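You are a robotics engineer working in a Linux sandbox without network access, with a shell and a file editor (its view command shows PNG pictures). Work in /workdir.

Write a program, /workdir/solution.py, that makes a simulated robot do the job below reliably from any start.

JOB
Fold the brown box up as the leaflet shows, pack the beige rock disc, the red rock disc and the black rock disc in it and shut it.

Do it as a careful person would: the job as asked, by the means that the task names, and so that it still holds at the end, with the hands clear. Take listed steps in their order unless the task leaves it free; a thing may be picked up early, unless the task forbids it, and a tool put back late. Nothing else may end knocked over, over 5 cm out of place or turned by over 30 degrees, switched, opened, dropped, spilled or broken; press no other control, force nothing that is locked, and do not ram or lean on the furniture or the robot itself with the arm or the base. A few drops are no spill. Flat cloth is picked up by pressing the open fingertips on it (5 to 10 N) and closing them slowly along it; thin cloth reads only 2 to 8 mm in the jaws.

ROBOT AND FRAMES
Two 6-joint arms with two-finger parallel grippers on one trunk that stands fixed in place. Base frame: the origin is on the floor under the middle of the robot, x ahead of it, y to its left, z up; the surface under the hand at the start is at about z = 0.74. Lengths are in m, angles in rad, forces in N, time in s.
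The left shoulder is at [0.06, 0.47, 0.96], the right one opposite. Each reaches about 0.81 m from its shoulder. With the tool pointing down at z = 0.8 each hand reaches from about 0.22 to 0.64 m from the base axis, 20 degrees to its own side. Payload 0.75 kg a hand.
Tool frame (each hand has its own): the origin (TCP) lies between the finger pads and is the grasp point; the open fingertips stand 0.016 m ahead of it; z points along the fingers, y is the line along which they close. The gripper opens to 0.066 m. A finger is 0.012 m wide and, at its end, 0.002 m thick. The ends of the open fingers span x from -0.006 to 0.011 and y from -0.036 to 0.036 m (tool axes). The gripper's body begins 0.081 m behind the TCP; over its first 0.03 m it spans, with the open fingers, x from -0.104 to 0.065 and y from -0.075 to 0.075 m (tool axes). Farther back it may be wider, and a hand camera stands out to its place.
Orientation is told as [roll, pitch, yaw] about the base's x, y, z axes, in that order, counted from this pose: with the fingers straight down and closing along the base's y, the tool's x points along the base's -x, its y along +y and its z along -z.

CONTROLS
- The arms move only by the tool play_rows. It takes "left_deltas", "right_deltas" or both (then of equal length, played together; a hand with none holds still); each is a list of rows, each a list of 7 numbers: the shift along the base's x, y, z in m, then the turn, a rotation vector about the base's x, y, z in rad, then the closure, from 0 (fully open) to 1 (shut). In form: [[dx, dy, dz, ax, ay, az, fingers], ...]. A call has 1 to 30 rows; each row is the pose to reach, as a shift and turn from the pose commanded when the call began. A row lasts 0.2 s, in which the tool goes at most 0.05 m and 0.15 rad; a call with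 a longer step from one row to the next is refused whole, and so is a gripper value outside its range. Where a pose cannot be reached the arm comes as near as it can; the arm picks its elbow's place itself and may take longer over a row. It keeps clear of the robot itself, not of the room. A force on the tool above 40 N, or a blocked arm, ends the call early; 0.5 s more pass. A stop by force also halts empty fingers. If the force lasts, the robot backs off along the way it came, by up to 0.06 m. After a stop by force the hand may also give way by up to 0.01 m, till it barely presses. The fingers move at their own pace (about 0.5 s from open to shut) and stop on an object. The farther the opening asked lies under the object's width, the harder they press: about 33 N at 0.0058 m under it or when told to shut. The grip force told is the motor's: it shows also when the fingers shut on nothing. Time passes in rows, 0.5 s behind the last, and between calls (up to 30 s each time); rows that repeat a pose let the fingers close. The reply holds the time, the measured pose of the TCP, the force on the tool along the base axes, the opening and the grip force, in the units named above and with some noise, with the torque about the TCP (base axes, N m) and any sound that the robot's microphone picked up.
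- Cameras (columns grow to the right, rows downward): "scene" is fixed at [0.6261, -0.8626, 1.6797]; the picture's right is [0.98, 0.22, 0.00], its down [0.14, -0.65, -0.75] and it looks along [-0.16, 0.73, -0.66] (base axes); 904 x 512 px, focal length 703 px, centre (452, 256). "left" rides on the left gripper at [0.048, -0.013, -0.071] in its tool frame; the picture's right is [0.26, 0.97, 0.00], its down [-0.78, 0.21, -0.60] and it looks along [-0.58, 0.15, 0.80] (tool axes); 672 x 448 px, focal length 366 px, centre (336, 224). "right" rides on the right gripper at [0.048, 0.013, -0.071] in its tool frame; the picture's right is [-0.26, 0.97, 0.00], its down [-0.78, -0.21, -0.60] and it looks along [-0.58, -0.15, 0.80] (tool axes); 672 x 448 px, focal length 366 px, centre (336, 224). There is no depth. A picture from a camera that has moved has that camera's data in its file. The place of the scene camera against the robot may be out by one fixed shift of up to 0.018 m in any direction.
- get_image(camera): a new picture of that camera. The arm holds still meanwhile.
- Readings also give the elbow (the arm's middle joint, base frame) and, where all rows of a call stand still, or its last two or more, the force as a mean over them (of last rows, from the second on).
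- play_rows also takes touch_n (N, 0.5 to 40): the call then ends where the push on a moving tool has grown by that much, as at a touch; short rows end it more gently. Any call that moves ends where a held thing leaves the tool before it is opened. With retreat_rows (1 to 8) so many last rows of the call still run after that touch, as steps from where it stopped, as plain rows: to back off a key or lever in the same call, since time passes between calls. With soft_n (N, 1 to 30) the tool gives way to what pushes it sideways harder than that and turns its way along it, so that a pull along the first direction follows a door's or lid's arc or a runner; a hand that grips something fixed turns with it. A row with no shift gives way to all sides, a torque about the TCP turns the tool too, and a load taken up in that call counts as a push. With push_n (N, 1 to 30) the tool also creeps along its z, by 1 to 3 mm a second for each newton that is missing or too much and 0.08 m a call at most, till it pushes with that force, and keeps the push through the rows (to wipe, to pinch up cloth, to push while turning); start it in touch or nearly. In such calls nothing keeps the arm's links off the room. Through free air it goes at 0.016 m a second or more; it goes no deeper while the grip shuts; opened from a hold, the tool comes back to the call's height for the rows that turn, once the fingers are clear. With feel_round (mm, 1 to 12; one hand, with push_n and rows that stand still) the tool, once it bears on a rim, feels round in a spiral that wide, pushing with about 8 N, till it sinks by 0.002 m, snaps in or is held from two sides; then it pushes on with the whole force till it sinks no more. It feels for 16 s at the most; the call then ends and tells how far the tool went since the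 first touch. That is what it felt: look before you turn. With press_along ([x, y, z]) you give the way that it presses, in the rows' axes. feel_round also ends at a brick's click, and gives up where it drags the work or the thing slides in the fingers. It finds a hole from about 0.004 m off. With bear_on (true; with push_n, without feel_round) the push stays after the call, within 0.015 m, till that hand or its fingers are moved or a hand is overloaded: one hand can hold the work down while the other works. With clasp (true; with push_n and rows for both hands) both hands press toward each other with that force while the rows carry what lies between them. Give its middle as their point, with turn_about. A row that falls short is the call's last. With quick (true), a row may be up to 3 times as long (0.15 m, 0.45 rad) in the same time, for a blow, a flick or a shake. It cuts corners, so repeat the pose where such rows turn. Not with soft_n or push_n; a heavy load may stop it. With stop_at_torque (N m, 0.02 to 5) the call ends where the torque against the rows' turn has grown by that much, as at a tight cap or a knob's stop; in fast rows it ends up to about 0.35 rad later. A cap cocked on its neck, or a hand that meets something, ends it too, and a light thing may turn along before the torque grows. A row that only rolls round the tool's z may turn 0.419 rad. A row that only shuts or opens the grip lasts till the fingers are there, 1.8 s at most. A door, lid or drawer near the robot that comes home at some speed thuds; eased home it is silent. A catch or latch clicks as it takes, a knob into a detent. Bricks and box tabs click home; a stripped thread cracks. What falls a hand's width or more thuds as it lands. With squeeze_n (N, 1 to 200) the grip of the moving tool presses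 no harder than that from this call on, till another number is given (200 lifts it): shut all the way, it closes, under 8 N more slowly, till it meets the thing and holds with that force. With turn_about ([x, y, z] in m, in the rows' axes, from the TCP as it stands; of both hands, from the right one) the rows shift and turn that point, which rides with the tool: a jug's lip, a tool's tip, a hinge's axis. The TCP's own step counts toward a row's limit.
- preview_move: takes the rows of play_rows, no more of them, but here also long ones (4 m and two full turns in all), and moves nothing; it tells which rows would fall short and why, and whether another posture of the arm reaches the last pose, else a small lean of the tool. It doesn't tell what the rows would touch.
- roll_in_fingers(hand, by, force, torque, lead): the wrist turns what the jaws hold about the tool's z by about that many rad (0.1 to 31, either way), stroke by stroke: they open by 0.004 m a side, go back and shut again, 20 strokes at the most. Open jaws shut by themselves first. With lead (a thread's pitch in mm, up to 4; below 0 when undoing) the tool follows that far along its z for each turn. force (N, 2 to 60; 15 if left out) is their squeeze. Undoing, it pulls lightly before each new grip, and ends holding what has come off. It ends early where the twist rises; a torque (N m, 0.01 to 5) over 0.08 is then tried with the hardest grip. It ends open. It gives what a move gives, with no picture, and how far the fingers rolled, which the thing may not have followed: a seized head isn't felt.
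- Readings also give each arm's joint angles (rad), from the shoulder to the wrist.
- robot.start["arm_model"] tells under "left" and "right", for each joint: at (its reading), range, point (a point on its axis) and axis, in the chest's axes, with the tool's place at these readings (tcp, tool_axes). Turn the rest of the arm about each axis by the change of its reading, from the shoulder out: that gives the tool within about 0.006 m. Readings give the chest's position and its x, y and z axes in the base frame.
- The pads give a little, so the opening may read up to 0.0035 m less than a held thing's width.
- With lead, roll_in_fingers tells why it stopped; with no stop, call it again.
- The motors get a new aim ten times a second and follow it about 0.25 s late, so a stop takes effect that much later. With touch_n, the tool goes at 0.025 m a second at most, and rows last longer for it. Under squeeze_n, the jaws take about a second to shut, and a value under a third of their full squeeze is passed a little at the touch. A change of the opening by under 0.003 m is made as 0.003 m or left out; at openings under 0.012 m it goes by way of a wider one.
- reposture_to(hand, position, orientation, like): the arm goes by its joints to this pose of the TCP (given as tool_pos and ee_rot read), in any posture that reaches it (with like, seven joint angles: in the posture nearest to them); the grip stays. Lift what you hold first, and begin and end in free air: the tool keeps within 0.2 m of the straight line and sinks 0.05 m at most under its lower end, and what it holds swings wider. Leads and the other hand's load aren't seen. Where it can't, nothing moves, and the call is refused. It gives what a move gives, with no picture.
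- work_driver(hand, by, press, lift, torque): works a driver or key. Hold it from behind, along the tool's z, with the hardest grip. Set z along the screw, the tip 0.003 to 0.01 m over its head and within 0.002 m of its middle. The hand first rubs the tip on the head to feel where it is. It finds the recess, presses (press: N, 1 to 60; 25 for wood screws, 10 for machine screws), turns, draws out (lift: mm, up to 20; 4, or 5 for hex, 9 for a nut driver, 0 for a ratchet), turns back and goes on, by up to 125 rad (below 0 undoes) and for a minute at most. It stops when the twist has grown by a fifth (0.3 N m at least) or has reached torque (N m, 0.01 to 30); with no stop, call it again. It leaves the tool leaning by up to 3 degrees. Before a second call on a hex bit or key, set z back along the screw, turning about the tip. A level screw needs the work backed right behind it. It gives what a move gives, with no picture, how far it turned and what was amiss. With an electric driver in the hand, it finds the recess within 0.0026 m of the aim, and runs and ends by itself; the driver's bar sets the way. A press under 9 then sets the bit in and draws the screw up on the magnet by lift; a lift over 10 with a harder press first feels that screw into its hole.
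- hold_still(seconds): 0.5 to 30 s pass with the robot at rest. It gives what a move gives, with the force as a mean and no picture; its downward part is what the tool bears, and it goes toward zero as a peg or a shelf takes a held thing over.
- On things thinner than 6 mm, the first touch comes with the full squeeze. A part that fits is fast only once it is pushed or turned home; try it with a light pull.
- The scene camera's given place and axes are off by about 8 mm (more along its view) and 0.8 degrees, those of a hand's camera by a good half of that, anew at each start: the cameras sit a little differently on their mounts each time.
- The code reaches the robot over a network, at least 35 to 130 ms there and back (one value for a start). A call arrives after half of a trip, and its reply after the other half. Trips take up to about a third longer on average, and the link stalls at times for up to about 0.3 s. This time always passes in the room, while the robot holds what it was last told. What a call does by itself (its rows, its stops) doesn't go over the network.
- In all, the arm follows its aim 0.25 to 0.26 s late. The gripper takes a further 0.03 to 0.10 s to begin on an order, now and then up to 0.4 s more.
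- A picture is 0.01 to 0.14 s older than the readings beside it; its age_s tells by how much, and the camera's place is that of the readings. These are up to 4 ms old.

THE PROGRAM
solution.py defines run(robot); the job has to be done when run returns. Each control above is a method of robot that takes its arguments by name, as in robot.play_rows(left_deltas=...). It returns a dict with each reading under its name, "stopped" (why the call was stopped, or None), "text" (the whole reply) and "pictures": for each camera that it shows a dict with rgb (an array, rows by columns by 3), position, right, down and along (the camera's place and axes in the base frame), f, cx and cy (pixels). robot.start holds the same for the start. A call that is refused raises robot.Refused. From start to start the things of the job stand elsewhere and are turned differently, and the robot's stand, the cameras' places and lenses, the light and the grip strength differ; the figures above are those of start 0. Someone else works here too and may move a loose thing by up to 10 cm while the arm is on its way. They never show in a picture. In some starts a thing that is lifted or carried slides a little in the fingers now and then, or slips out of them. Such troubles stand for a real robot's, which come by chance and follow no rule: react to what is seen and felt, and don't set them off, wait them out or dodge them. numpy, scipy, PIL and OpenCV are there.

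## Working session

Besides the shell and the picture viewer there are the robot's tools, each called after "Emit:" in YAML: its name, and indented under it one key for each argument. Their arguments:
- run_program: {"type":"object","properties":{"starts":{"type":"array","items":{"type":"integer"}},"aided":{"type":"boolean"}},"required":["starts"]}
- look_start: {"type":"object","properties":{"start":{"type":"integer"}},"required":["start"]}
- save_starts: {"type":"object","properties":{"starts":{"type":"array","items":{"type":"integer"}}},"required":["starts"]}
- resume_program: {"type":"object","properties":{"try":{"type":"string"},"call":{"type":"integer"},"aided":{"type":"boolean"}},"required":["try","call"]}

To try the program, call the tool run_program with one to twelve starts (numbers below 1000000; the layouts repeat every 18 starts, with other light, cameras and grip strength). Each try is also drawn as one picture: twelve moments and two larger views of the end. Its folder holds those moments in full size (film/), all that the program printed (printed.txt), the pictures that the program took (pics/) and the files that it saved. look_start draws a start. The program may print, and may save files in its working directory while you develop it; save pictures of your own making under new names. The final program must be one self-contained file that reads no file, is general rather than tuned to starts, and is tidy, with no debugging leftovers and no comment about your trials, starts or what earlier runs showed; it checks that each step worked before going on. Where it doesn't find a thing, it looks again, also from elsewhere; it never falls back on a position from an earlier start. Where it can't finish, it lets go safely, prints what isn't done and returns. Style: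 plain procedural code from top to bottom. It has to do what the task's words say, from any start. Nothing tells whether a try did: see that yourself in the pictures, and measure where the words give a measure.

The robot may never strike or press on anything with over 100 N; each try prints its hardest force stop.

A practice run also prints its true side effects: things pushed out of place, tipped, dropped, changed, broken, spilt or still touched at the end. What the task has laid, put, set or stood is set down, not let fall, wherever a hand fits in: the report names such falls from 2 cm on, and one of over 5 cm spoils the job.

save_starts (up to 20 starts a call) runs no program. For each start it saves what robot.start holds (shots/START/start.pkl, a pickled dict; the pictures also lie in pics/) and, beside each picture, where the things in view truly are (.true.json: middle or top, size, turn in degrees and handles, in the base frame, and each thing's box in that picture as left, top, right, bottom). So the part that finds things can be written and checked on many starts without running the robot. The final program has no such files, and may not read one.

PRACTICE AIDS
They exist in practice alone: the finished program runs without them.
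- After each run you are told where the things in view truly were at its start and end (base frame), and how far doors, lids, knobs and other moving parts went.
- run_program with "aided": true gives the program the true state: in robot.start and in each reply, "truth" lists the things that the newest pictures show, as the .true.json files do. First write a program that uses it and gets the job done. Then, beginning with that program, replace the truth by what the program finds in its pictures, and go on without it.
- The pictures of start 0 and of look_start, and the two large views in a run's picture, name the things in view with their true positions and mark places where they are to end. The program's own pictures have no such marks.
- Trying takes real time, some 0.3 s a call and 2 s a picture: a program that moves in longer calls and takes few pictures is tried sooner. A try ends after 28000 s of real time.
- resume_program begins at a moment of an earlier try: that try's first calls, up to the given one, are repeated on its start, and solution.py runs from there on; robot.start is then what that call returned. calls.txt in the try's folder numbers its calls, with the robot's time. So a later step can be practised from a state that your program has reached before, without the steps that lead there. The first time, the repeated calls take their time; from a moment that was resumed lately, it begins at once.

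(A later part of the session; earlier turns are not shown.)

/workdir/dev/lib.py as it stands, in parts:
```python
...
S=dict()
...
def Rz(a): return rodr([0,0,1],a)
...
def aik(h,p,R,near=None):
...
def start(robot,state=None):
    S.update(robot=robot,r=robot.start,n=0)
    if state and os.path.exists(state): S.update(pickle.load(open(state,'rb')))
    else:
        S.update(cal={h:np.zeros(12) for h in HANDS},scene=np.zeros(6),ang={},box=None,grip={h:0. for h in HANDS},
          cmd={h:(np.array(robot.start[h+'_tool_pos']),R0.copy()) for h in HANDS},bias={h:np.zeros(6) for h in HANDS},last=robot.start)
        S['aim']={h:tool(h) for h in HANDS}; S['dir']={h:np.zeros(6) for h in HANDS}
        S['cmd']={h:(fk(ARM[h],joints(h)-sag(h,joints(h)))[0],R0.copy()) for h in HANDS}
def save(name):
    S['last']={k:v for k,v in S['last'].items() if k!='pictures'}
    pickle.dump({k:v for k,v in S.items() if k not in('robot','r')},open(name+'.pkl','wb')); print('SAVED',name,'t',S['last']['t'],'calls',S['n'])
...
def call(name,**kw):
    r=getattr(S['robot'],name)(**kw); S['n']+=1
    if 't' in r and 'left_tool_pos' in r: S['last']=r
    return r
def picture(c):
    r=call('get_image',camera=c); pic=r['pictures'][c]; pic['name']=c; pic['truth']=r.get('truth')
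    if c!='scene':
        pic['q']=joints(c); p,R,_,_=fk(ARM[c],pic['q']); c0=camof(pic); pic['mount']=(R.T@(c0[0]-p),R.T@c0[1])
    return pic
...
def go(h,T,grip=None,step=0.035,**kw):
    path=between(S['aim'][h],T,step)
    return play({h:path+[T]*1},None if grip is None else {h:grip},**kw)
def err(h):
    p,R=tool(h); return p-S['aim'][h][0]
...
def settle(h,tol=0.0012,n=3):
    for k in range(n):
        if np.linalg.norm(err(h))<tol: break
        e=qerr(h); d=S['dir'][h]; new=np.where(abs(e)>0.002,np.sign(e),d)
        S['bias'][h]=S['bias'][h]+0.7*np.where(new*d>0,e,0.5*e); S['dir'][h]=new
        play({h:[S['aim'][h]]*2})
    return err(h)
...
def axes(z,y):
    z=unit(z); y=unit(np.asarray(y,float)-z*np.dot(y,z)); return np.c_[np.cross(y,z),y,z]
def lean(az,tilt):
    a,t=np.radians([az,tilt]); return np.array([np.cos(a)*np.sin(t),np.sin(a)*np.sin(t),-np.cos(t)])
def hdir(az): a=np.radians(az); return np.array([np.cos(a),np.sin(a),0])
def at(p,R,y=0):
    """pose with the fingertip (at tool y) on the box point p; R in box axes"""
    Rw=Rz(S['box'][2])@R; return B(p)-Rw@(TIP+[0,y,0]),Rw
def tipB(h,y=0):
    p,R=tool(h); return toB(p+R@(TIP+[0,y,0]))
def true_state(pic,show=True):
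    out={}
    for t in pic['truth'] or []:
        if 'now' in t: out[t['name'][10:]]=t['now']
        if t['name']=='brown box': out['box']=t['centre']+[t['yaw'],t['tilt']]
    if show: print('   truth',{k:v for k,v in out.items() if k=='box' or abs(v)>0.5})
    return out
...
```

Emit:
run_program:
  starts: [17]
  aided: true

```text
start 17: the program ran to its end; ended at 65 s after 51 calls; force stops 0; side effects: disc box is still touched; disc box right side is still touched; picture: runs/007_start17/film.png
truly, at the start (base frame, m): brown box middle [0.323, 0.096, 0.741], turned -53.0 degrees; rock disc middle [0.495, -0.156, 0.753], turned -60.0 degrees; brown box inside top [0.325, 0.097, 0.743], turned -53.0 degrees; rock disc middle [0.552, -0.099, 0.753], turned -45.0 degrees; rock disc middle [0.608, -0.043, 0.753], turned -30.0 degrees; brown box back wall middle [0.39, 0.147, 0.741], turned to -0.0 degrees (shut 90.0, open 0.0); brown box front wall middle [0.257, 0.046, 0.741], turned to -0.0 degrees (shut 90.0, open 0.0); brown box right side middle [0.395, 0.002, 0.741], turned to 0.0 degrees (shut 90.0, open 0.0); brown box wall top middle [0.237, 0.031, 0.741], turned to -0.0 degrees (shut 90.0, open 0.0); brown box right front ear middle [0.327, -0.049, 0.741], turned to -0.0 degrees (shut 90.0, open 0.0); brown box right back ear middle [0.461, 0.053, 0.741], turned to 0.0 degrees (shut 90.0, open 0.0); brown box left side middle [0.252, 0.19, 0.741], turned to 0.0 degrees (shut 90.0, open 0.0); brown box inner wall middle [0.218, 0.016, 0.741], turned to 0.0 degrees (shut 90.0, open 0.0); brown box lid middle [0.452, 0.194, 0.741], turned to -0.0 degrees (shut 90.0, open 0.0); brown box left back ear middle [0.318, 0.24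, 0.741], turned to 0.0 degrees (shut 90.0, open 0.0); brown box left front ear middle [0.184, 0.138, 0.741], turned to -0.0 degrees (shut 90.0, open 0.0)
truly, at the end (base frame, m): brown box middle [0.328, 0.089, 0.741], turned -53.0 degrees; rock disc middle [0.495, -0.156, 0.753], turned -60.0 degrees; brown box inside top [0.33, 0.09, 0.743], turned -53.0 degrees; rock disc middle [0.552, -0.099, 0.753], turned -45.0 degrees; rock disc middle [0.608, -0.043, 0.753], turned -30.0 degrees; brown box right side middle [0.4, -0.005, 0.741], turned to 0.0 degrees (shut 90.0, open 0.0); brown box left side middle [0.257, 0.183, 0.742], turned to 0.0 degrees (shut 90.0, open 0.0); brown box right front ear middle [0.332, -0.057, 0.742], turned to 0.0 degrees (shut 90.0, open 0.0); brown box front wall middle [0.262, 0.039, 0.742], turned to 0.0 degrees (shut 90.0, open 0.0); brown box back wall middle [0.395, 0.139, 0.742], turned to 0.0 degrees (shut 90.0, open 0.0); brown box right back ear middle [0.466, 0.045, 0.742], turned to 0.0 degrees (shut 90.0, open 0.0); brown box left front ear middle [0.189, 0.131, 0.742], turned to 0.0 degrees (shut 90.0, open 0.0); brown box left back ear middle [0.323, 0.233, 0.742], turned to 0.0 degrees (shut 90.0, open 0.0); brown box wall top middle [0.242, 0.024, 0.742], turned to -0.0 degrees (shut 90.0, open 0.0); brown box inner wall middle [0.223, 0.009, 0.742], turned to -0.0 degrees (shut 90.0, open 0.0); disc tray middle [0.552, -0.099, 0.744], turned -45.0 degrees
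truly, parts that move: brown box back wall turns from 90 (shut) to 0 (open) degrees: -0 at the start, -0 to -0 on the way, 0 at the end; brown box front wall turns from 90 (shut) to 0 (open) degrees: -0 at the start, -0 to -0 on the way, 0 at the end; brown box right side turns from 90 (shut) to 0 (open) degrees: 0 at the start, 0 to 0 on the way, 0 at the end; brown box wall top turns from 90 (shut) to 0 (open) degrees: -0 at the start, -0 to -0 on the way, -0 at the end; brown box right front ear turns from 90 (shut) to 0 (open) degrees: -0 at the start, -0 to -0 on the way, 0 at the end; brown box right back ear turns from 90 (shut) to 0 (open) degrees: 0 at the start, 0 to 0 on the way, 0 at the end; brown box left side turns from 90 (shut) to 0 (open) degrees: 0 at the start, 0 to 0 on the way, 0 at the end; brown box inner wall turns from 90 (shut) to 0 (open) degrees: 0 at the start, 0 to 0 on the way, -0 at the end
   truth {'box': [0.323, 0.096, 0.741, -53.0, 0]}
left err [ 1.4816 -0.4737  0.1933] [0. 0. 0. 0. 0. 0.]
left err [-1.1853  1.5879 -2.9483] [ 0.2936  1.6521 -2.3335  0.8714  3.8069  2.0386]
left err [-1.4884 -1.21   -1.4156] [-0.0447  3.8303 -9.3335  1.3108  9.928   1.123 ]
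left err [ 1.3457 -1.499   0.079 ] [-1.6525  2.8609 -9.4197  1.8861 10.4768 -1.1761]
left err [ 1.0671  1.7285 -3.9778] [-0.9148  1.5989 -8.4901 -2.6788 11.8189  4.9788]
left err [ 1.1433 -1.1492 -1.068 ] [-0.5139 -0.5469 -9.8833  0.3576 13.0554  4.226 ]
right err [-2.5239 -3.1419  0.2087] [0. 0. 0. 0. 0. 0.]
right err [ 1.3764 -0.0793  0.7019] [ 0.4146  4.5312 -7.     -3.0353  2.1871  6.4088]
right err [ 0.1093  1.3838 -2.0331] [ 0.9872  5.602  -8.7762 -3.9211  5.2975  9.8525]
right err [ 0.615   0.9036 -1.4771] [ 0.7744  3.3064 -7.7429 -5.703   7.5657  9.2986]
right err [0.0477 0.7207 0.5518] [ 0.3045  2.5637 -7.9971 -4.9182 10.266   8.5221]
right err [ 1.4154 -0.0848  2.0941] [ 0.1011  2.1386 -6.5664 -4.6488  9.579  10.0838]
calibrated 13 rms 0.4927092432825523 box [0.3227 0.0976] -52.64366882870977
left [ 0.2057  0.3875 -0.5701 -0.7655  1.3105  1.9739]
right [-1.6601 -0.3717  0.1716  5.0476  0.3606  2.7201]
SAVED cal t 36.6 calls 28
(array([ 0.9791,  0.4787,  2.1632, -0.379 ,  0.0689, -1.1379]), np.float64(0.7429575848142449)) (array([0.6578, 0.9876, 1.1865, 0.7965, 1.1177, 2.7284]), np.float64(0.23411873837920583)) (array([ 0.6577,  1.0073,  1.1442,  0.7888,  1.1336, -0.3954]), np.float64(0.21437449113015083))
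[-0.0016  0.0023 -0.0032]
 left tip [-29.2   0.9   3.3] err [0.8 0.9 5.3] F [-10.9  -0.6  18.2]
   truth {'box': [0.327, 0.092, 0.741, -53.0, 0]}
[ 0.0006  0.0004 -0.    ]
 right tip [153.4 -19.3   0.8] err [-1.5  0.7  2.7] F [ 1.1 -7.   5.6]
   truth {'box': [0.328, 0.089, 0.741, -53.0, 0]}
SAVED down t 57.9 calls 41
 right tip [148.5 -17.    1. ] err [3.6 2.9 1.9] F [ 1.2 -2.7  1.5]
   truth {'box': [0.328, 0.089, 0.741, -53.0, 0]}
 right tip [148.8 -15.3   1.2] err [8.9 4.4 2.2] F [ 3.  -0.9  1.3]
   truth {'box': [0.328, 0.089, 0.741, -53.0, 0]}
 right tip [148.7 -13.2   0.9] err [13.7  6.5  1.9] F [ 4.  -3.   3.2]
   truth {'box': [0.328, 0.089, 0.741, -53.0, 0]}
 right tip [148.7 -11.5   0.9] err [18.8  8.   1.9] F [5.6 0.5 3.1]
   truth {'box': [0.328, 0.089, 0.741, -53.0, 0]}
 right tip [148.7 -10.4   0.9] err [23.9  9.   1.9] F [6.7 0.4 4.2]
   truth {'box': [0.328, 0.089, 0.741, -53.0, 0]}
```

```bash
cd /workdir; cat $(ls -d runs/* | tail -1)/printed.txt
```

```text
   truth {'box': [0.323, 0.096, 0.741, -53.0, 0]}
left err [ 1.4816 -0.4737  0.1933] [0. 0. 0. 0. 0. 0.]
left err [-1.1853  1.5879 -2.9483] [ 0.2936  1.6521 -2.3335  0.8714  3.8069  2.0386]
left err [-1.4884 -1.21   -1.4156] [-0.0447  3.8303 -9.3335  1.3108  9.928   1.123 ]
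left err [ 1.3457 -1.499   0.079 ] [-1.6525  2.8609 -9.4197  1.8861 10.4768 -1.1761]
left err [ 1.0671  1.7285 -3.9778] [-0.9148  1.5989 -8.4901 -2.6788 11.8189  4.9788]
left err [ 1.1433 -1.1492 -1.068 ] [-0.5139 -0.5469 -9.8833  0.3576 13.0554  4.226 ]
right err [-2.5239 -3.1419  0.2087] [0. 0. 0. 0. 0. 0.]
right err [ 1.3764 -0.0793  0.7019] [ 0.4146  4.5312 -7.     -3.0353  2.1871  6.4088]
right err [ 0.1093  1.3838 -2.0331] [ 0.9872  5.602  -8.7762 -3.9211  5.2975  9.8525]
right err [ 0.615   0.9036 -1.4771] [ 0.7744  3.3064 -7.7429 -5.703   7.5657  9.2986]
right err [0.0477 0.7207 0.5518] [ 0.3045  2.5637 -7.9971 -4.9182 10.266   8.5221]
right err [ 1.4154 -0.0848  2.0941] [ 0.1011  2.1386 -6.5664 -4.6488  9.579  10.0838]
calibrated 13 rms 0.4927092432825523 box [0.3227 0.0976] -52.64366882870977
left [ 0.2057  0.3875 -0.5701 -0.7655  1.3105  1.9739]
right [-1.6601 -0.3717  0.1716  5.0476  0.3606  2.7201]
SAVED cal t 36.6 calls 28
(array([ 0.9791,  0.4787,  2.1632, -0.379 ,  0.0689, -1.1379]), np.float64(0.7429575848142449)) (array([0.6578, 0.9876, 1.1865, 0.7965, 1.1177, 2.7284]), np.float64(0.23411873837920583)) (array([ 0.6577,  1.0073,  1.1442,  0.7888,  1.1336, -0.3954]), np.float64(0.21437449113015083))
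[-0.0016  0.0023 -0.0032]
 left tip [-29.2   0.9   3.3] err [0.8 0.9 5.3] F [-10.9  -0.6  18.2]
   truth {'box': [0.327, 0.092, 0.741, -53.0, 0]}
[ 0.0006  0.0004 -0.    ]
 right tip [153.4 -19.3   0.8] err [-1.5  0.7  2.7] F [ 1.1 -7.   5.6]
   truth {'box': [0.328, 0.089, 0.741, -53.0, 0]}
SAVED down t 57.9 calls 41
 right tip [148.5 -17.    1. ] err [3.6 2.9 1.9] F [ 1.2 -2.7  1.5]
   truth {'box': [0.328, 0.089, 0.741, -53.0, 0]}
 right tip [148.8 -15.3   1.2] err [8.9 4.4 2.2] F [ 3.  -0.9  1.3]
   truth {'box': [0.328, 0.089, 0.741, -53.0, 0]}
 right tip [148.7 -13.2   0.9] err [13.7  6.5  1.9] F [ 4.  -3.   3.2]
   truth {'box': [0.328, 0.089, 0.741, -53.0, 0]}
 right tip [148.7 -11.5   0.9] err [18.8  8.   1.9] F [5.6 0.5 3.1]
   truth {'box': [0.328, 0.089, 0.741, -53.0, 0]}
 right tip [148.7 -10.4   0.9] err [23.9  9.   1.9] F [6.7 0.4 4.2]
   truth {'box': [0.328, 0.089, 0.741, -53.0, 0]}
```

```bash
cd /workdir; cat >> dev/lib.py <<'EOF'
def truebox(pic):
    """box pose from truth pivots (finer than the rounded yaw)"""
    T={t['name']:t for t in pic['truth']}; A=[];Bv=[]
    for n,p in (('brown box',(0,0)),('brown box right side',(.0965,0)),('brown box left side',(-.0965,0)),('brown box front wall',(0,-.0615)),('brown box back wall',(0,.0615))):
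        if n in T: A.append(p); Bv.append(T[n].get('pivot',T[n]['centre'])[:2])
    A=np.array(A);Bv=np.array(Bv); a=A-A.mean(0); b=Bv-Bv.mean(0)
    y=np.arctan2((a[:,0]*b[:,1]-a[:,1]*b[:,0]).sum(),(a*b).sum()) if len(A)>2 else np.radians(T['brown box']['yaw'])
    return np.r_[Bv.mean(0)-Rz(y)[:2,:2]@A.mean(0),y]
def show(h,tag='',cam='scene',y=0,upd=False):
    st=''
    if cam:
        pic=picture(cam); st=true_state(pic,False); st={k:v for k,v in st.items() if k=='box' or abs(v)>0.5}
        if upd: S['box']=truebox(pic)+S.get('boxoff',0)
    print(S['n'],tag,h[0],'tip',np.round(tipB(h,y)*1e3,1),'err',np.round(Rz(-S['box'][2])@err(h)*1e3,1),'F',np.round(Rz(-S['box'][2])@S['last'][h+'_ft_force'],1),st)
    return st
EOF
cat > last.sh <<'EOF'
#!/bin/sh
cat $(ls -d /workdir/runs/* | tail -1)/printed.txt
EOF
chmod +x last.sh
cat > solution.py <<'EOF'
import sys; sys.path.insert(0,'/workdir/dev')
from lib import *
def run(robot):
    start(robot,'/workdir/runs/007_start17/down.pkl')
    S['box']=S['box']+[0.005,-0.007,0]
    RR=axes(lean(180,40),hdir(180))
    go('right',at([0.128,-0.02,-0.001],RR),step=0.005); show('right')
    for x,z in ((0.128,0.004),(0.128,0.010),(0.126,0.016),(0.12,0.025),(0.11,0.03)):
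        go('right',at([x,-0.02,z],RR),step=0.005); show('right')
    for x in (0.105,0.097,0.087,0.075,0.06):
        go('right',at([x,-0.02,0.03],RR),step=0.005); show('right')
        go('right',at([0.135,-0.02,0.03],RR),step=0.01); show('right','back')
    call('hold_still',seconds=20); show('right','later')
EOF
```

```text
(no output)
```

Emit:
resume_program:
  try: "runs/007_start17"
  call: 41
  aided: true

```text
start 17: the program ran to its end; ended at 112 s after 34 calls; force stops 0; side effects: disc box is still touched; picture: runs/008_start17/film.png
truly, at the start (base frame, m): brown box middle [0.323, 0.096, 0.741], turned -53.0 degrees; rock disc middle [0.495, -0.156, 0.753], turned -60.0 degrees; brown box inside top [0.325, 0.097, 0.743], turned -53.0 degrees; rock disc middle [0.552, -0.099, 0.753], turned -45.0 degrees; rock disc middle [0.608, -0.043, 0.753], turned -30.0 degrees; brown box back wall middle [0.39, 0.147, 0.741], turned to -0.0 degrees (shut 90.0, open 0.0); brown box front wall middle [0.257, 0.046, 0.741], turned to -0.0 degrees (shut 90.0, open 0.0); brown box right side middle [0.395, 0.002, 0.741], turned to 0.0 degrees (shut 90.0, open 0.0); brown box wall top middle [0.237, 0.031, 0.741], turned to -0.0 degrees (shut 90.0, open 0.0); brown box right front ear middle [0.327, -0.049, 0.741], turned to -0.0 degrees (shut 90.0, open 0.0); brown box right back ear middle [0.461, 0.053, 0.741], turned to 0.0 degrees (shut 90.0, open 0.0); brown box left side middle [0.252, 0.19, 0.741], turned to 0.0 degrees (shut 90.0, open 0.0); brown box inner wall middle [0.218, 0.016, 0.741], turned to 0.0 degrees (shut 90.0, open 0.0); brown box lid middle [0.452, 0.194, 0.741], turned to -0.0 degrees (shut 90.0, open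 0.0); brown box left back ear middle [0.318, 0.24, 0.741], turned to 0.0 degrees (shut 90.0, open 0.0); brown box left front ear middle [0.184, 0.138, 0.741], turned to -0.0 degrees (shut 90.0, open 0.0)
truly, at the end (base frame, m): brown box middle [0.329, 0.088, 0.741], turned -53.0 degrees; rock disc middle [0.495, -0.156, 0.753], turned -60.0 degrees; brown box inside top [0.331, 0.089, 0.743], turned -53.0 degrees; rock disc middle [0.552, -0.099, 0.753], turned -45.0 degrees; rock disc middle [0.608, -0.043, 0.753], turned -30.0 degrees; brown box right side middle [0.4, -0.007, 0.741], turned to 0.0 degrees (shut 90.0, open 0.0); brown box left side middle [0.258, 0.182, 0.742], turned to 0.0 degrees (shut 90.0, open 0.0); brown box right front ear middle [0.332, -0.058, 0.742], turned to 0.0 degrees (shut 90.0, open 0.0); brown box front wall middle [0.263, 0.037, 0.742], turned to 0.0 degrees (shut 90.0, open 0.0); brown box back wall middle [0.396, 0.138, 0.742], turned to 0.0 degrees (shut 90.0, open 0.0); brown box right back ear middle [0.466, 0.043, 0.742], turned to 0.0 degrees (shut 90.0, open 0.0); brown box left front ear middle [0.19, 0.13, 0.742], turned to 0.0 degrees (shut 90.0, open 0.0); brown box left back ear middle [0.324, 0.231, 0.742], turned to 0.0 degrees (shut 90.0, open 0.0); brown box wall top middle [0.243, 0.022, 0.742], turned to -0.0 degrees (shut 90.0, open 0.0); brown box inner wall middle [0.223, 0.008, 0.742], turned to -0.0 degrees (shut 90.0, open 0.0); disc tray middle [0.552, -0.099, 0.744], turned -45.0 degrees
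truly, parts that move: brown box back wall turns from 90 (shut) to 0 (open) degrees: -0 at the start, -0 to -0 on the way, 0 at the end; brown box front wall turns from 90 (shut) to 0 (open) degrees: -0 at the start, -0 to -0 on the way, 0 at the end; brown box right side turns from 90 (shut) to 0 (open) degrees: 0 at the start, 0 to 0 on the way, 0 at the end; brown box wall top turns from 90 (shut) to 0 (open) degrees: -0 at the start, -0 to -0 on the way, -0 at the end; brown box right front ear turns from 90 (shut) to 0 (open) degrees: -0 at the start, -0 to -0 on the way, 0 at the end; brown box right back ear turns from 90 (shut) to 0 (open) degrees: 0 at the start, 0 to 0 on the way, 0 at the end; brown box left side turns from 90 (shut) to 0 (open) degrees: 0 at the start, 0 to 0 on the way, 0 at the end; brown box inner wall turns from 90 (shut) to 0 (open) degrees: 0 at the start, 0 to 0 on the way, -0 at the end
43  r tip [140.6 -13.9   1.5] err [12.6  5.8  2.6] F [ 3.1 -0.9  1.7] {'box': [0.328, 0.089, 0.741, -53.0, 0]}
45  r tip [138.6 -18.    3.3] err [10.7  1.7 -0.8] F [ 3.1  9.5 -5.1] {'box': [0.328, 0.089, 0.741, -53.0, 0]}
47  r tip [125.1 -22.5   5.6] err [-2.8 -2.4 -4.5] F [-0.5  3.9 -3.9] {'box': [0.328, 0.089, 0.741, -53.0, 0]}
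49  r tip [124.9 -20.6  13.2] err [-1.1 -0.6 -2.8] F [-0.2  8.6 -4.5] {'box': [0.328, 0.089, 0.741, -53.0, 0]}
51  r tip [120.6 -20.6  23.4] err [ 0.7 -0.6 -1.6] F [-1.1  7.3 -3.9] {'box': [0.329, 0.089, 0.741, -53.0, 0]}
53  r tip [109.9 -23.7  25.7] err [-0.  -3.5 -4.4] F [-0.2  0.1 -2.9] {'box': [0.329, 0.089, 0.741, -53.0, 0]}
55  r tip [104.8 -21.8  27.2] err [-0.2 -1.7 -2.9] F [ 0.5 -0.5 -1.6] {'box': [0.329, 0.089, 0.741, -53.0, 0]}
57 back r tip [133.4 -22.   28.3] err [-1.5 -2.1 -1.8] F [-1.1  6.  -4.2] {'box': [0.329, 0.089, 0.741, -53.0, 0]}
59  r tip [ 95.4 -20.4  29.1] err [-1.5 -0.4 -1. ] F [ 1.1 -7.8  1.8] {'box': [0.329, 0.089, 0.741, -53.0, 0]}
61 back r tip [133.4 -21.9  27.3] err [-1.5 -1.9 -2.7] F [-0.9  8.4 -4. ] {'box': [0.329, 0.089, 0.741, -53.0, 0]}
63  r tip [ 86.2 -20.7  29.3] err [-0.8 -0.7 -0.7] F [ 0.8 -5.5  2.4] {'box': [0.329, 0.088, 0.741, -53.0, 0]}
65 back r tip [132.2 -22.5  26.8] err [-2.7 -2.6 -3.3] F [-0.5  4.6 -3.4] {'box': [0.329, 0.088, 0.741, -53.0, 0]}
67  r tip [ 73.6 -21.1  30.1] err [-1.4 -1.1  0. ] F [ 0.6 -6.5  2.3] {'box': [0.329, 0.088, 0.741, -53.0, 0]}
69 back r tip [133.5 -20.3  27.5] err [-1.4 -0.3 -2.6] F [-0.4  8.6 -4.7] {'box': [0.329, 0.088, 0.741, -53.0, 0]}
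71  r tip [ 59.1 -20.8  30.9] err [-0.9 -0.8  0.9] F [ 1.8 -6.3  2.2] {'box': [0.329, 0.088, 0.741, -53.0, 0]}
73 back r tip [134.5 -21.8  26.6] err [-0.4 -1.9 -3.4] F [-1.1  4.6 -3.7] {'box': [0.329, 0.088, 0.741, -53.0, 0]}
75 later r tip [134.2 -22.   31.2] err [-0.7 -2.   1.1] F [ 0.2 -0.7 -1.5] {'box': [0.329, 0.088, 0.741, -53.0, 0]}
```

```bash
cd /workdir; cat > solution.py <<'EOF'
import sys; sys.path.insert(0,'/workdir/dev')
from lib import *
def run(robot):
    start(robot,'/workdir/runs/007_start17/down.pkl')
    S['box']=S['box']+[0.005,-0.007,0]
    go('right',at([0.16,-0.02,0.03],axes(lean(180,40),hdir(180))),0)
    for tilt,dz in ((55,-0.003),):
        RR=axes(lean(180,tilt),hdir(180)); y=-0.033
        print(RR, aik('right',*at([0.15,-0.02,0],RR,y)))
        go('right',at([0.152,-0.02,0.02],RR,y)); print(settle('right'))
        go('right',at([0.152,-0.02,dz],RR,y),step=0.005); show('right',y=y)
        for x in (0.135,0.125,0.115,0.105):
            r=go('right',at([x,-0.02,dz],RR,y),step=0.005); print({t['name']:t.get('now') for t in r['truth']}.get('brown box right side')); st=show('right',y=y)
            if st.get('right side',0)>2: break
        picture('right')
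        x=tipB('right',y)[0]
        for z in (0.0,0.003,0.006,0.01):
            go('right',at([x-0.02,-0.02,z],RR,y),step=0.005); st=show('right',y=y)
        picture('right')
EOF
```

```text
(no output)
```

Emit:
resume_program:
  try: "runs/007_start17"
  call: 41
  aided: true

```text
start 17: the program ran to its end; ended at 75 s after 23 calls; force stops 0; side effects: disc box is still touched; picture: runs/009_start17/film.png
truly, at the start (base frame, m): brown box middle [0.323, 0.096, 0.741], turned -53.0 degrees; rock disc middle [0.495, -0.156, 0.753], turned -60.0 degrees; brown box inside top [0.325, 0.097, 0.743], turned -53.0 degrees; rock disc middle [0.552, -0.099, 0.753], turned -45.0 degrees; rock disc middle [0.608, -0.043, 0.753], turned -30.0 degrees; brown box back wall middle [0.39, 0.147, 0.741], turned to -0.0 degrees (shut 90.0, open 0.0); brown box front wall middle [0.257, 0.046, 0.741], turned to -0.0 degrees (shut 90.0, open 0.0); brown box right side middle [0.395, 0.002, 0.741], turned to 0.0 degrees (shut 90.0, open 0.0); brown box wall top middle [0.237, 0.031, 0.741], turned to -0.0 degrees (shut 90.0, open 0.0); brown box right front ear middle [0.327, -0.049, 0.741], turned to -0.0 degrees (shut 90.0, open 0.0); brown box right back ear middle [0.461, 0.053, 0.741], turned to 0.0 degrees (shut 90.0, open 0.0); brown box left side middle [0.252, 0.19, 0.741], turned to 0.0 degrees (shut 90.0, open 0.0); brown box inner wall middle [0.218, 0.016, 0.741], turned to 0.0 degrees (shut 90.0, open 0.0); brown box lid middle [0.452, 0.194, 0.741], turned to -0.0 degrees (shut 90.0, open 0.0); brown box left back ear middle [0.318, 0.24, 0.741], turned to 0.0 degrees (shut 90.0, open 0.0); brown box left front ear middle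 [0.184, 0.138, 0.741], turned to -0.0 degrees (shut 90.0, open 0.0)
truly, at the end (base frame, m): brown box middle [0.329, 0.088, 0.741], turned -53.0 degrees; rock disc middle [0.495, -0.156, 0.753], turned -60.0 degrees; brown box inside top [0.33, 0.089, 0.743], turned -53.0 degrees; rock disc middle [0.552, -0.099, 0.753], turned -45.0 degrees; rock disc middle [0.608, -0.043, 0.753], turned -30.0 degrees; brown box right side middle [0.4, -0.006, 0.742], turned to 1.3 degrees (shut 90.0, open 0.0); brown box left side middle [0.257, 0.183, 0.742], turned to 0.0 degrees (shut 90.0, open 0.0); brown box right front ear middle [0.332, -0.057, 0.742], turned to 0.0 degrees (shut 90.0, open 0.0); brown box front wall middle [0.262, 0.038, 0.742], turned to 0.0 degrees (shut 90.0, open 0.0); brown box back wall middle [0.395, 0.139, 0.742], turned to 0.0 degrees (shut 90.0, open 0.0); brown box right back ear middle [0.466, 0.044, 0.742], turned to 0.0 degrees (shut 90.0, open 0.0); brown box left front ear middle [0.189, 0.131, 0.742], turned to 0.0 degrees (shut 90.0, open 0.0); brown box left back ear middle [0.323, 0.232, 0.742], turned to 0.0 degrees (shut 90.0, open 0.0); brown box wall top middle [0.243, 0.023, 0.742], turned to -0.0 degrees (shut 90.0, open 0.0); brown box inner wall middle [0.223, 0.008, 0.742], turned to -0.0 degrees (shut 90.0, open 0.0); brown box lid middle [0.457, 0.186, 0.742], turned to -0.0 degrees (shut 90.0, open 0.0)
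truly, parts that move: brown box back wall turns from 90 (shut) to 0 (open) degrees: -0 at the start, -0 to -0 on the way, 0 at the end; brown box front wall turns from 90 (shut) to 0 (open) degrees: -0 at the start, -0 to -0 on the way, 0 at the end; brown box right side turns from 90 (shut) to 0 (open) degrees: 0 at the start, 0 to 1.3 on the way, 1.3 at the end; brown box wall top turns from 90 (shut) to 0 (open) degrees: -0 at the start, -0 to -0 on the way, -0 at the end; brown box right front ear turns from 90 (shut) to 0 (open) degrees: -0 at the start, -0 to -0 on the way, 0 at the end; brown box right back ear turns from 90 (shut) to 0 (open) degrees: 0 at the start, 0 to 0 on the way, 0 at the end; brown box left side turns from 90 (shut) to 0 (open) degrees: 0 at the start, 0 to 0 on the way, 0 at the end; brown box inner wall turns from 90 (shut) to 0 (open) degrees: 0 at the start, 0 to 0 on the way, -0 at the end
[[-0.     -0.5736 -0.8192]
 [-1.      0.      0.    ]
 [-0.      0.8192 -0.5736]] (array([ 0.606 ,  1.0409,  1.13  ,  1.0271,  1.2735, -0.5313]), np.float64(0.18075218128456894))
[-0.0005  0.0006 -0.0001]
46  r tip [151.8 -20.5   2.6] err [0.  0.1 5.5] F [  2.5 -12.2  11.5] {'box': [0.329, 0.089, 0.741, -53.0, 0]}
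0.0
48  r tip [152.3 -19.2   1.7] err [17.7  2.   4.6] F [ 8.4 -5.4 11.6] {'box': [0.329, 0.089, 0.741, -53.0, 0]}
0.0
50  r tip [150.1 -15.6   2.3] err [25.4  5.4  5.2] F [ 7.7 -7.  10.3] {'box': [0.329, 0.089, 0.741, -53.0, 0]}
0.0
52  r tip [148.4 -14.2   1.3] err [33.7  7.   4.3] F [ 9.8 -9.7 13.9] {'box': [0.329, 0.089, 0.741, -53.0, 0]}
0.0
54  r tip [142.8  -9.2   2.4] err [38.  11.6  5.3] F [ 8.8 -6.   8.3] {'box': [0.329, 0.089, 0.741, -53.0, 0]}
57  r tip [140.  -13.4   2.3] err [17.3  6.5  2.3] F [ 4.1  5.8 -2.3] {'box': [0.329, 0.088, 0.741, -53.0, 0]}
59  r tip [140.1 -14.7   2. ] err [17.3  5.3 -1. ] F [ 3.4  8.  -3. ] {'box': [0.329, 0.088, 0.741, -53.0, 0]}
61  r tip [140.5 -15.5   2.7] err [17.6  4.7 -3.4] F [ 3.   8.8 -4.7] {'box': [0.329, 0.088, 0.741, -53.0, 0]}
63  r tip [122.  -21.5   6.8] err [-0.9 -1.3 -3.2] F [ 0.1  9.7 -4.3] {'box': [0.329, 0.088, 0.741, -53.0, 0], 'right side': 1.3}
```

```bash
cd /workdir; cat > solution.py <<'EOF'
import sys; sys.path.insert(0,'/workdir/dev')
from lib import *
def run(robot):
    start(robot,'/workdir/runs/007_start17/down.pkl')
    S['box']=S['box']+[0.005,-0.007,0]
    go('right',at([0.16,-0.02,0.03],axes(lean(180,40),hdir(180))),0)
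    Y=-0.035
    for tilt,push in ((15,0.02),(15,0.035),(5,0.035)):
        RR=axes(lean(180,tilt),hdir(180)); y=-0.033
        print(aik('right',*at([0.15,Y,0],RR,y)))
        go('right',at([0.148,Y,0.02],RR,y)); print(settle('right'))
        go('right',at([0.148,Y,0],RR,y),step=0.005); show('right',y=y,cam=None)
        go('right',at([0.14-push,Y,0],RR,y),step=0.005); show('right',y=y)
        picture('right')
        for z in (0.003,0.006,0.009,0.012,0.016,0.02):
            go('right',at([0.14-push,Y,z],RR,y),step=0.003); st=show('right',y=y)
        picture('right')
        go('right',at([0.16,Y,0.02],RR,y),step=0.01); st=show('right',y=y)
        if st.get('right side',0)>5: break
    save('lift')
EOF
```

```text
(no output)
```

Emit:
resume_program:
  try: "runs/007_start17"
  call: 41
  aided: true

```text
start 17: the program ran to its end; ended at 113 s after 67 calls; force stops 0; side effects: disc box is still touched; picture: runs/010_start17/film.png
truly, at the start (base frame, m): brown box middle [0.323, 0.096, 0.741], turned -53.0 degrees; rock disc middle [0.495, -0.156, 0.753], turned -60.0 degrees; brown box inside top [0.325, 0.097, 0.743], turned -53.0 degrees; rock disc middle [0.552, -0.099, 0.753], turned -45.0 degrees; rock disc middle [0.608, -0.043, 0.753], turned -30.0 degrees; brown box back wall middle [0.39, 0.147, 0.741], turned to -0.0 degrees (shut 90.0, open 0.0); brown box front wall middle [0.257, 0.046, 0.741], turned to -0.0 degrees (shut 90.0, open 0.0); brown box right side middle [0.395, 0.002, 0.741], turned to 0.0 degrees (shut 90.0, open 0.0); brown box wall top middle [0.237, 0.031, 0.741], turned to -0.0 degrees (shut 90.0, open 0.0); brown box right front ear middle [0.327, -0.049, 0.741], turned to -0.0 degrees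 (shut 90.0, open 0.0); brown box right back ear middle [0.461, 0.053, 0.741], turned to 0.0 degrees (shut 90.0, open 0.0); brown box left side middle [0.252, 0.19, 0.741], turned to 0.0 degrees (shut 90.0, open 0.0); brown box inner wall middle [0.218, 0.016, 0.741], turned to 0.0 degrees (shut 90.0, open 0.0); brown box lid middle [0.452, 0.194, 0.741], turned to -0.0 degrees (shut 90.0, open 0.0); brown box left back ear middle [0.318, 0.24, 0.741], turned to 0.0 degrees (shut 90.0, open 0.0); brown box left front ear middle [0.184, 0.138, 0.741], turned to -0.0 degrees (shut 90.0, open 0.0)
truly, at the end (base frame, m): brown box middle [0.331, 0.09, 0.741], turned -51.0 degrees; rock disc middle [0.495, -0.156, 0.753], turned -60.0 degrees; brown box inside top [0.333, 0.091, 0.743], turned -51.0 degrees; rock disc middle [0.552, -0.099, 0.753], turned -45.0 degrees; rock disc middle [0.608, -0.043, 0.753], turned -30.0 degrees; brown box right side middle [0.405, -0.002, 0.742], turned to 0.7 degrees (shut 90.0, open 0.0); brown box right front ear middle [0.339, -0.055, 0.742], turned to 0.0 degrees (shut 90.0, open 0.0); brown box left side middle [0.257, 0.182, 0.742], turned to 0.0 degrees (shut 90.0, open 0.0); brown box front wall middle [0.266, 0.038, 0.742], turned to 0.0 degrees (shut 90.0, open 0.0); brown box back wall middle [0.396, 0.142, 0.742], turned to 0.0 degrees (shut 90.0, open 0.0); brown box left front ear middle [0.191, 0.129, 0.742], turned to 0.0 degrees (shut 90.0, open 0.0); brown box left back ear middle [0.322, 0.234, 0.742], turned to 0.0 degrees (shut 90.0, open 0.0); brown box wall top middle [0.247, 0.022, 0.742], turned to -0.0 degrees (shut 90.0, open 0.0); brown box right back ear middle [0.47, 0.05, 0.742], turned to 0.0 degrees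 (shut 90.0, open 0.0); brown box inner wall middle [0.228, 0.007, 0.742], turned to -0.0 degrees (shut 90.0, open 0.0); brown box lid middle [0.457, 0.191, 0.742], turned to -0.0 degrees (shut 90.0, open 0.0)
truly, parts that move: brown box back wall turns from 90 (shut) to 0 (open) degrees: -0 at the start, -0 to -0 on the way, 0 at the end; brown box front wall turns from 90 (shut) to 0 (open) degrees: -0 at the start, -0 to -0 on the way, 0 at the end; brown box right side turns from 90 (shut) to 0 (open) degrees: 0 at the start, 0 to 15.4 on the way, 0.7 at the end; brown box wall top turns from 90 (shut) to 0 (open) degrees: -0 at the start, -0 to -0 on the way, -0 at the end; brown box right front ear turns from 90 (shut) to 0 (open) degrees: -0 at the start, -0 to -0 on the way, 0 at the end; brown box right back ear turns from 90 (shut) to 0 (open) degrees: 0 at the start, 0 to 0 on the way, 0 at the end; brown box left side turns from 90 (shut) to 0 (open) degrees: 0 at the start, 0 to 0 on the way, 0 at the end; brown box inner wall turns from 90 (shut) to 0 (open) degrees: 0 at the start, 0 to 0 on the way, -0 at the end
8  0.8 -1.3] F [-1.7  8.8 -4.1] {'box': [0.329, 0.089, 0.741, -53.0, 0]}
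(array([0.8587, 0.8879, 1.1918, 0.3004, 1.0275, 0.055 ]), np.float64(0.3338378012501435))
[-0.0022 -0.0012 -0.0023]
70  r tip [148.4 -36.2  -0.1] err [ 0.4 -1.1 -0. ] F [-0.5  0.   6.9] 
72  r tip [139.8 -32.1   0.4] err [34.7  5.1 -0.1] F [ 11.2 -15.7   7.5] {'box': [0.329, 0.089, 0.741, -53.0, 0]}
75  r tip [140.7 -31.3   1.9] err [35.4  5.7 -1.7] F [ 11.  -10.8  -1.1] {'box': [0.33, 0.089, 0.741, -52.0, 0], 'right side': 3.5}
77  r tip [140.3 -29.8   3.4] err [34.9  7.1 -3.3] F [ 7.2  0.9 -4.1] {'box': [0.33, 0.089, 0.741, -52.0, 0], 'right side': 4.1}
79  r tip [140.3 -29.8   3.4] err [34.9  7.1 -6.3] F [ 9.2 -2.9 -4. ] {'box': [0.33, 0.089, 0.741, -52.0, 0], 'right side': 4.5}
81  r tip [140.3 -29.8   3.4] err [34.9  6.9 -9.3] F [ 7.7  0.4 -5.1] {'box': [0.33, 0.089, 0.741, -52.0, 0], 'right side': 5.2}
83  r tip [140.  -29.1   7.8] err [34.6  7.4 -8.9] F [ 6.6  1.2 -6.4] {'box': [0.33, 0.089, 0.741, -52.0, 0], 'right side': 9.9}
85  r tip [138.8 -29.9  11.6] err [33.5  6.6 -9. ] F [ 6.1  3.  -5.6] {'box': [0.33, 0.089, 0.741, -52.0, 0], 'right side': 15.3}
88  r tip [162.7 -36.8  16.9] err [ 2.8 -1.4 -3.1] F [-1.8  9.5 -2.5] {'box': [0.33, 0.089, 0.741, -52.0, 0]}
(array([0.9275, 0.9181, 1.127 , 0.0955, 1.0746, 0.2309]), np.float64(0.3035583404616222))
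[-0.0006 -0.0003 -0.0007]
90  r tip [147.6 -33.4   1.9] err [-0.4  1.5  1.9] F [0.3 1.2 2.6] 
92  r tip [140.6 -33.3  -0.3] err [35.4  4.4 -1.1] F [ 12.5 -17.4   8.5] {'box': [0.33, 0.089, 0.741, -52.0, 0]}
95  r tip [141.  -31.1   1.4] err [35.8  6.2 -2.6] F [ 9.9 -6.1 -0.8] {'box': [0.331, 0.09, 0.741, -51.0, 0], 'right side': 3.0}
97  r tip [140.7 -30.1   3.8] err [35.4  7.2 -3.1] F [ 9.9 -7.1 -2.3] {'box': [0.331, 0.09, 0.741, -51.0, 0], 'right side': 5.0}
99  r tip [140.8 -30.4   3.8] err [35.5  6.8 -6.1] F [ 6.5 -1.7 -3.6] {'box': [0.331, 0.09, 0.741, -51.0, 0], 'right side': 5.5}
101  r tip [140.9 -30.6   5. ] err [35.6  6.4 -8. ] F [ 7.1  2.  -5.4] {'box': [0.331, 0.09, 0.741, -51.0, 0], 'right side': 7.3}
103  r tip [140.7 -29.9   7.2] err [35.4  7.  -9.8] F [ 7.4  0.4 -5.1] {'box': [0.331, 0.09, 0.741, -51.0, 0], 'right side': 10.0}
105  r tip [139.7 -30.4  10.5] err [ 34.4   6.4 -10.4] F [ 6.7  2.7 -6.1] {'box': [0.331, 0.09, 0.741, -51.0, 0], 'right side': 14.6}
108  r tip [162.9 -35.7  20.1] err [ 2.8 -0.6  0. ] F [-1.7  7.1 -2.8] {'box': [0.331, 0.09, 0.741, -51.0, 0], 'right side': 0.7}
SAVED lift t 112.6 calls 108
```

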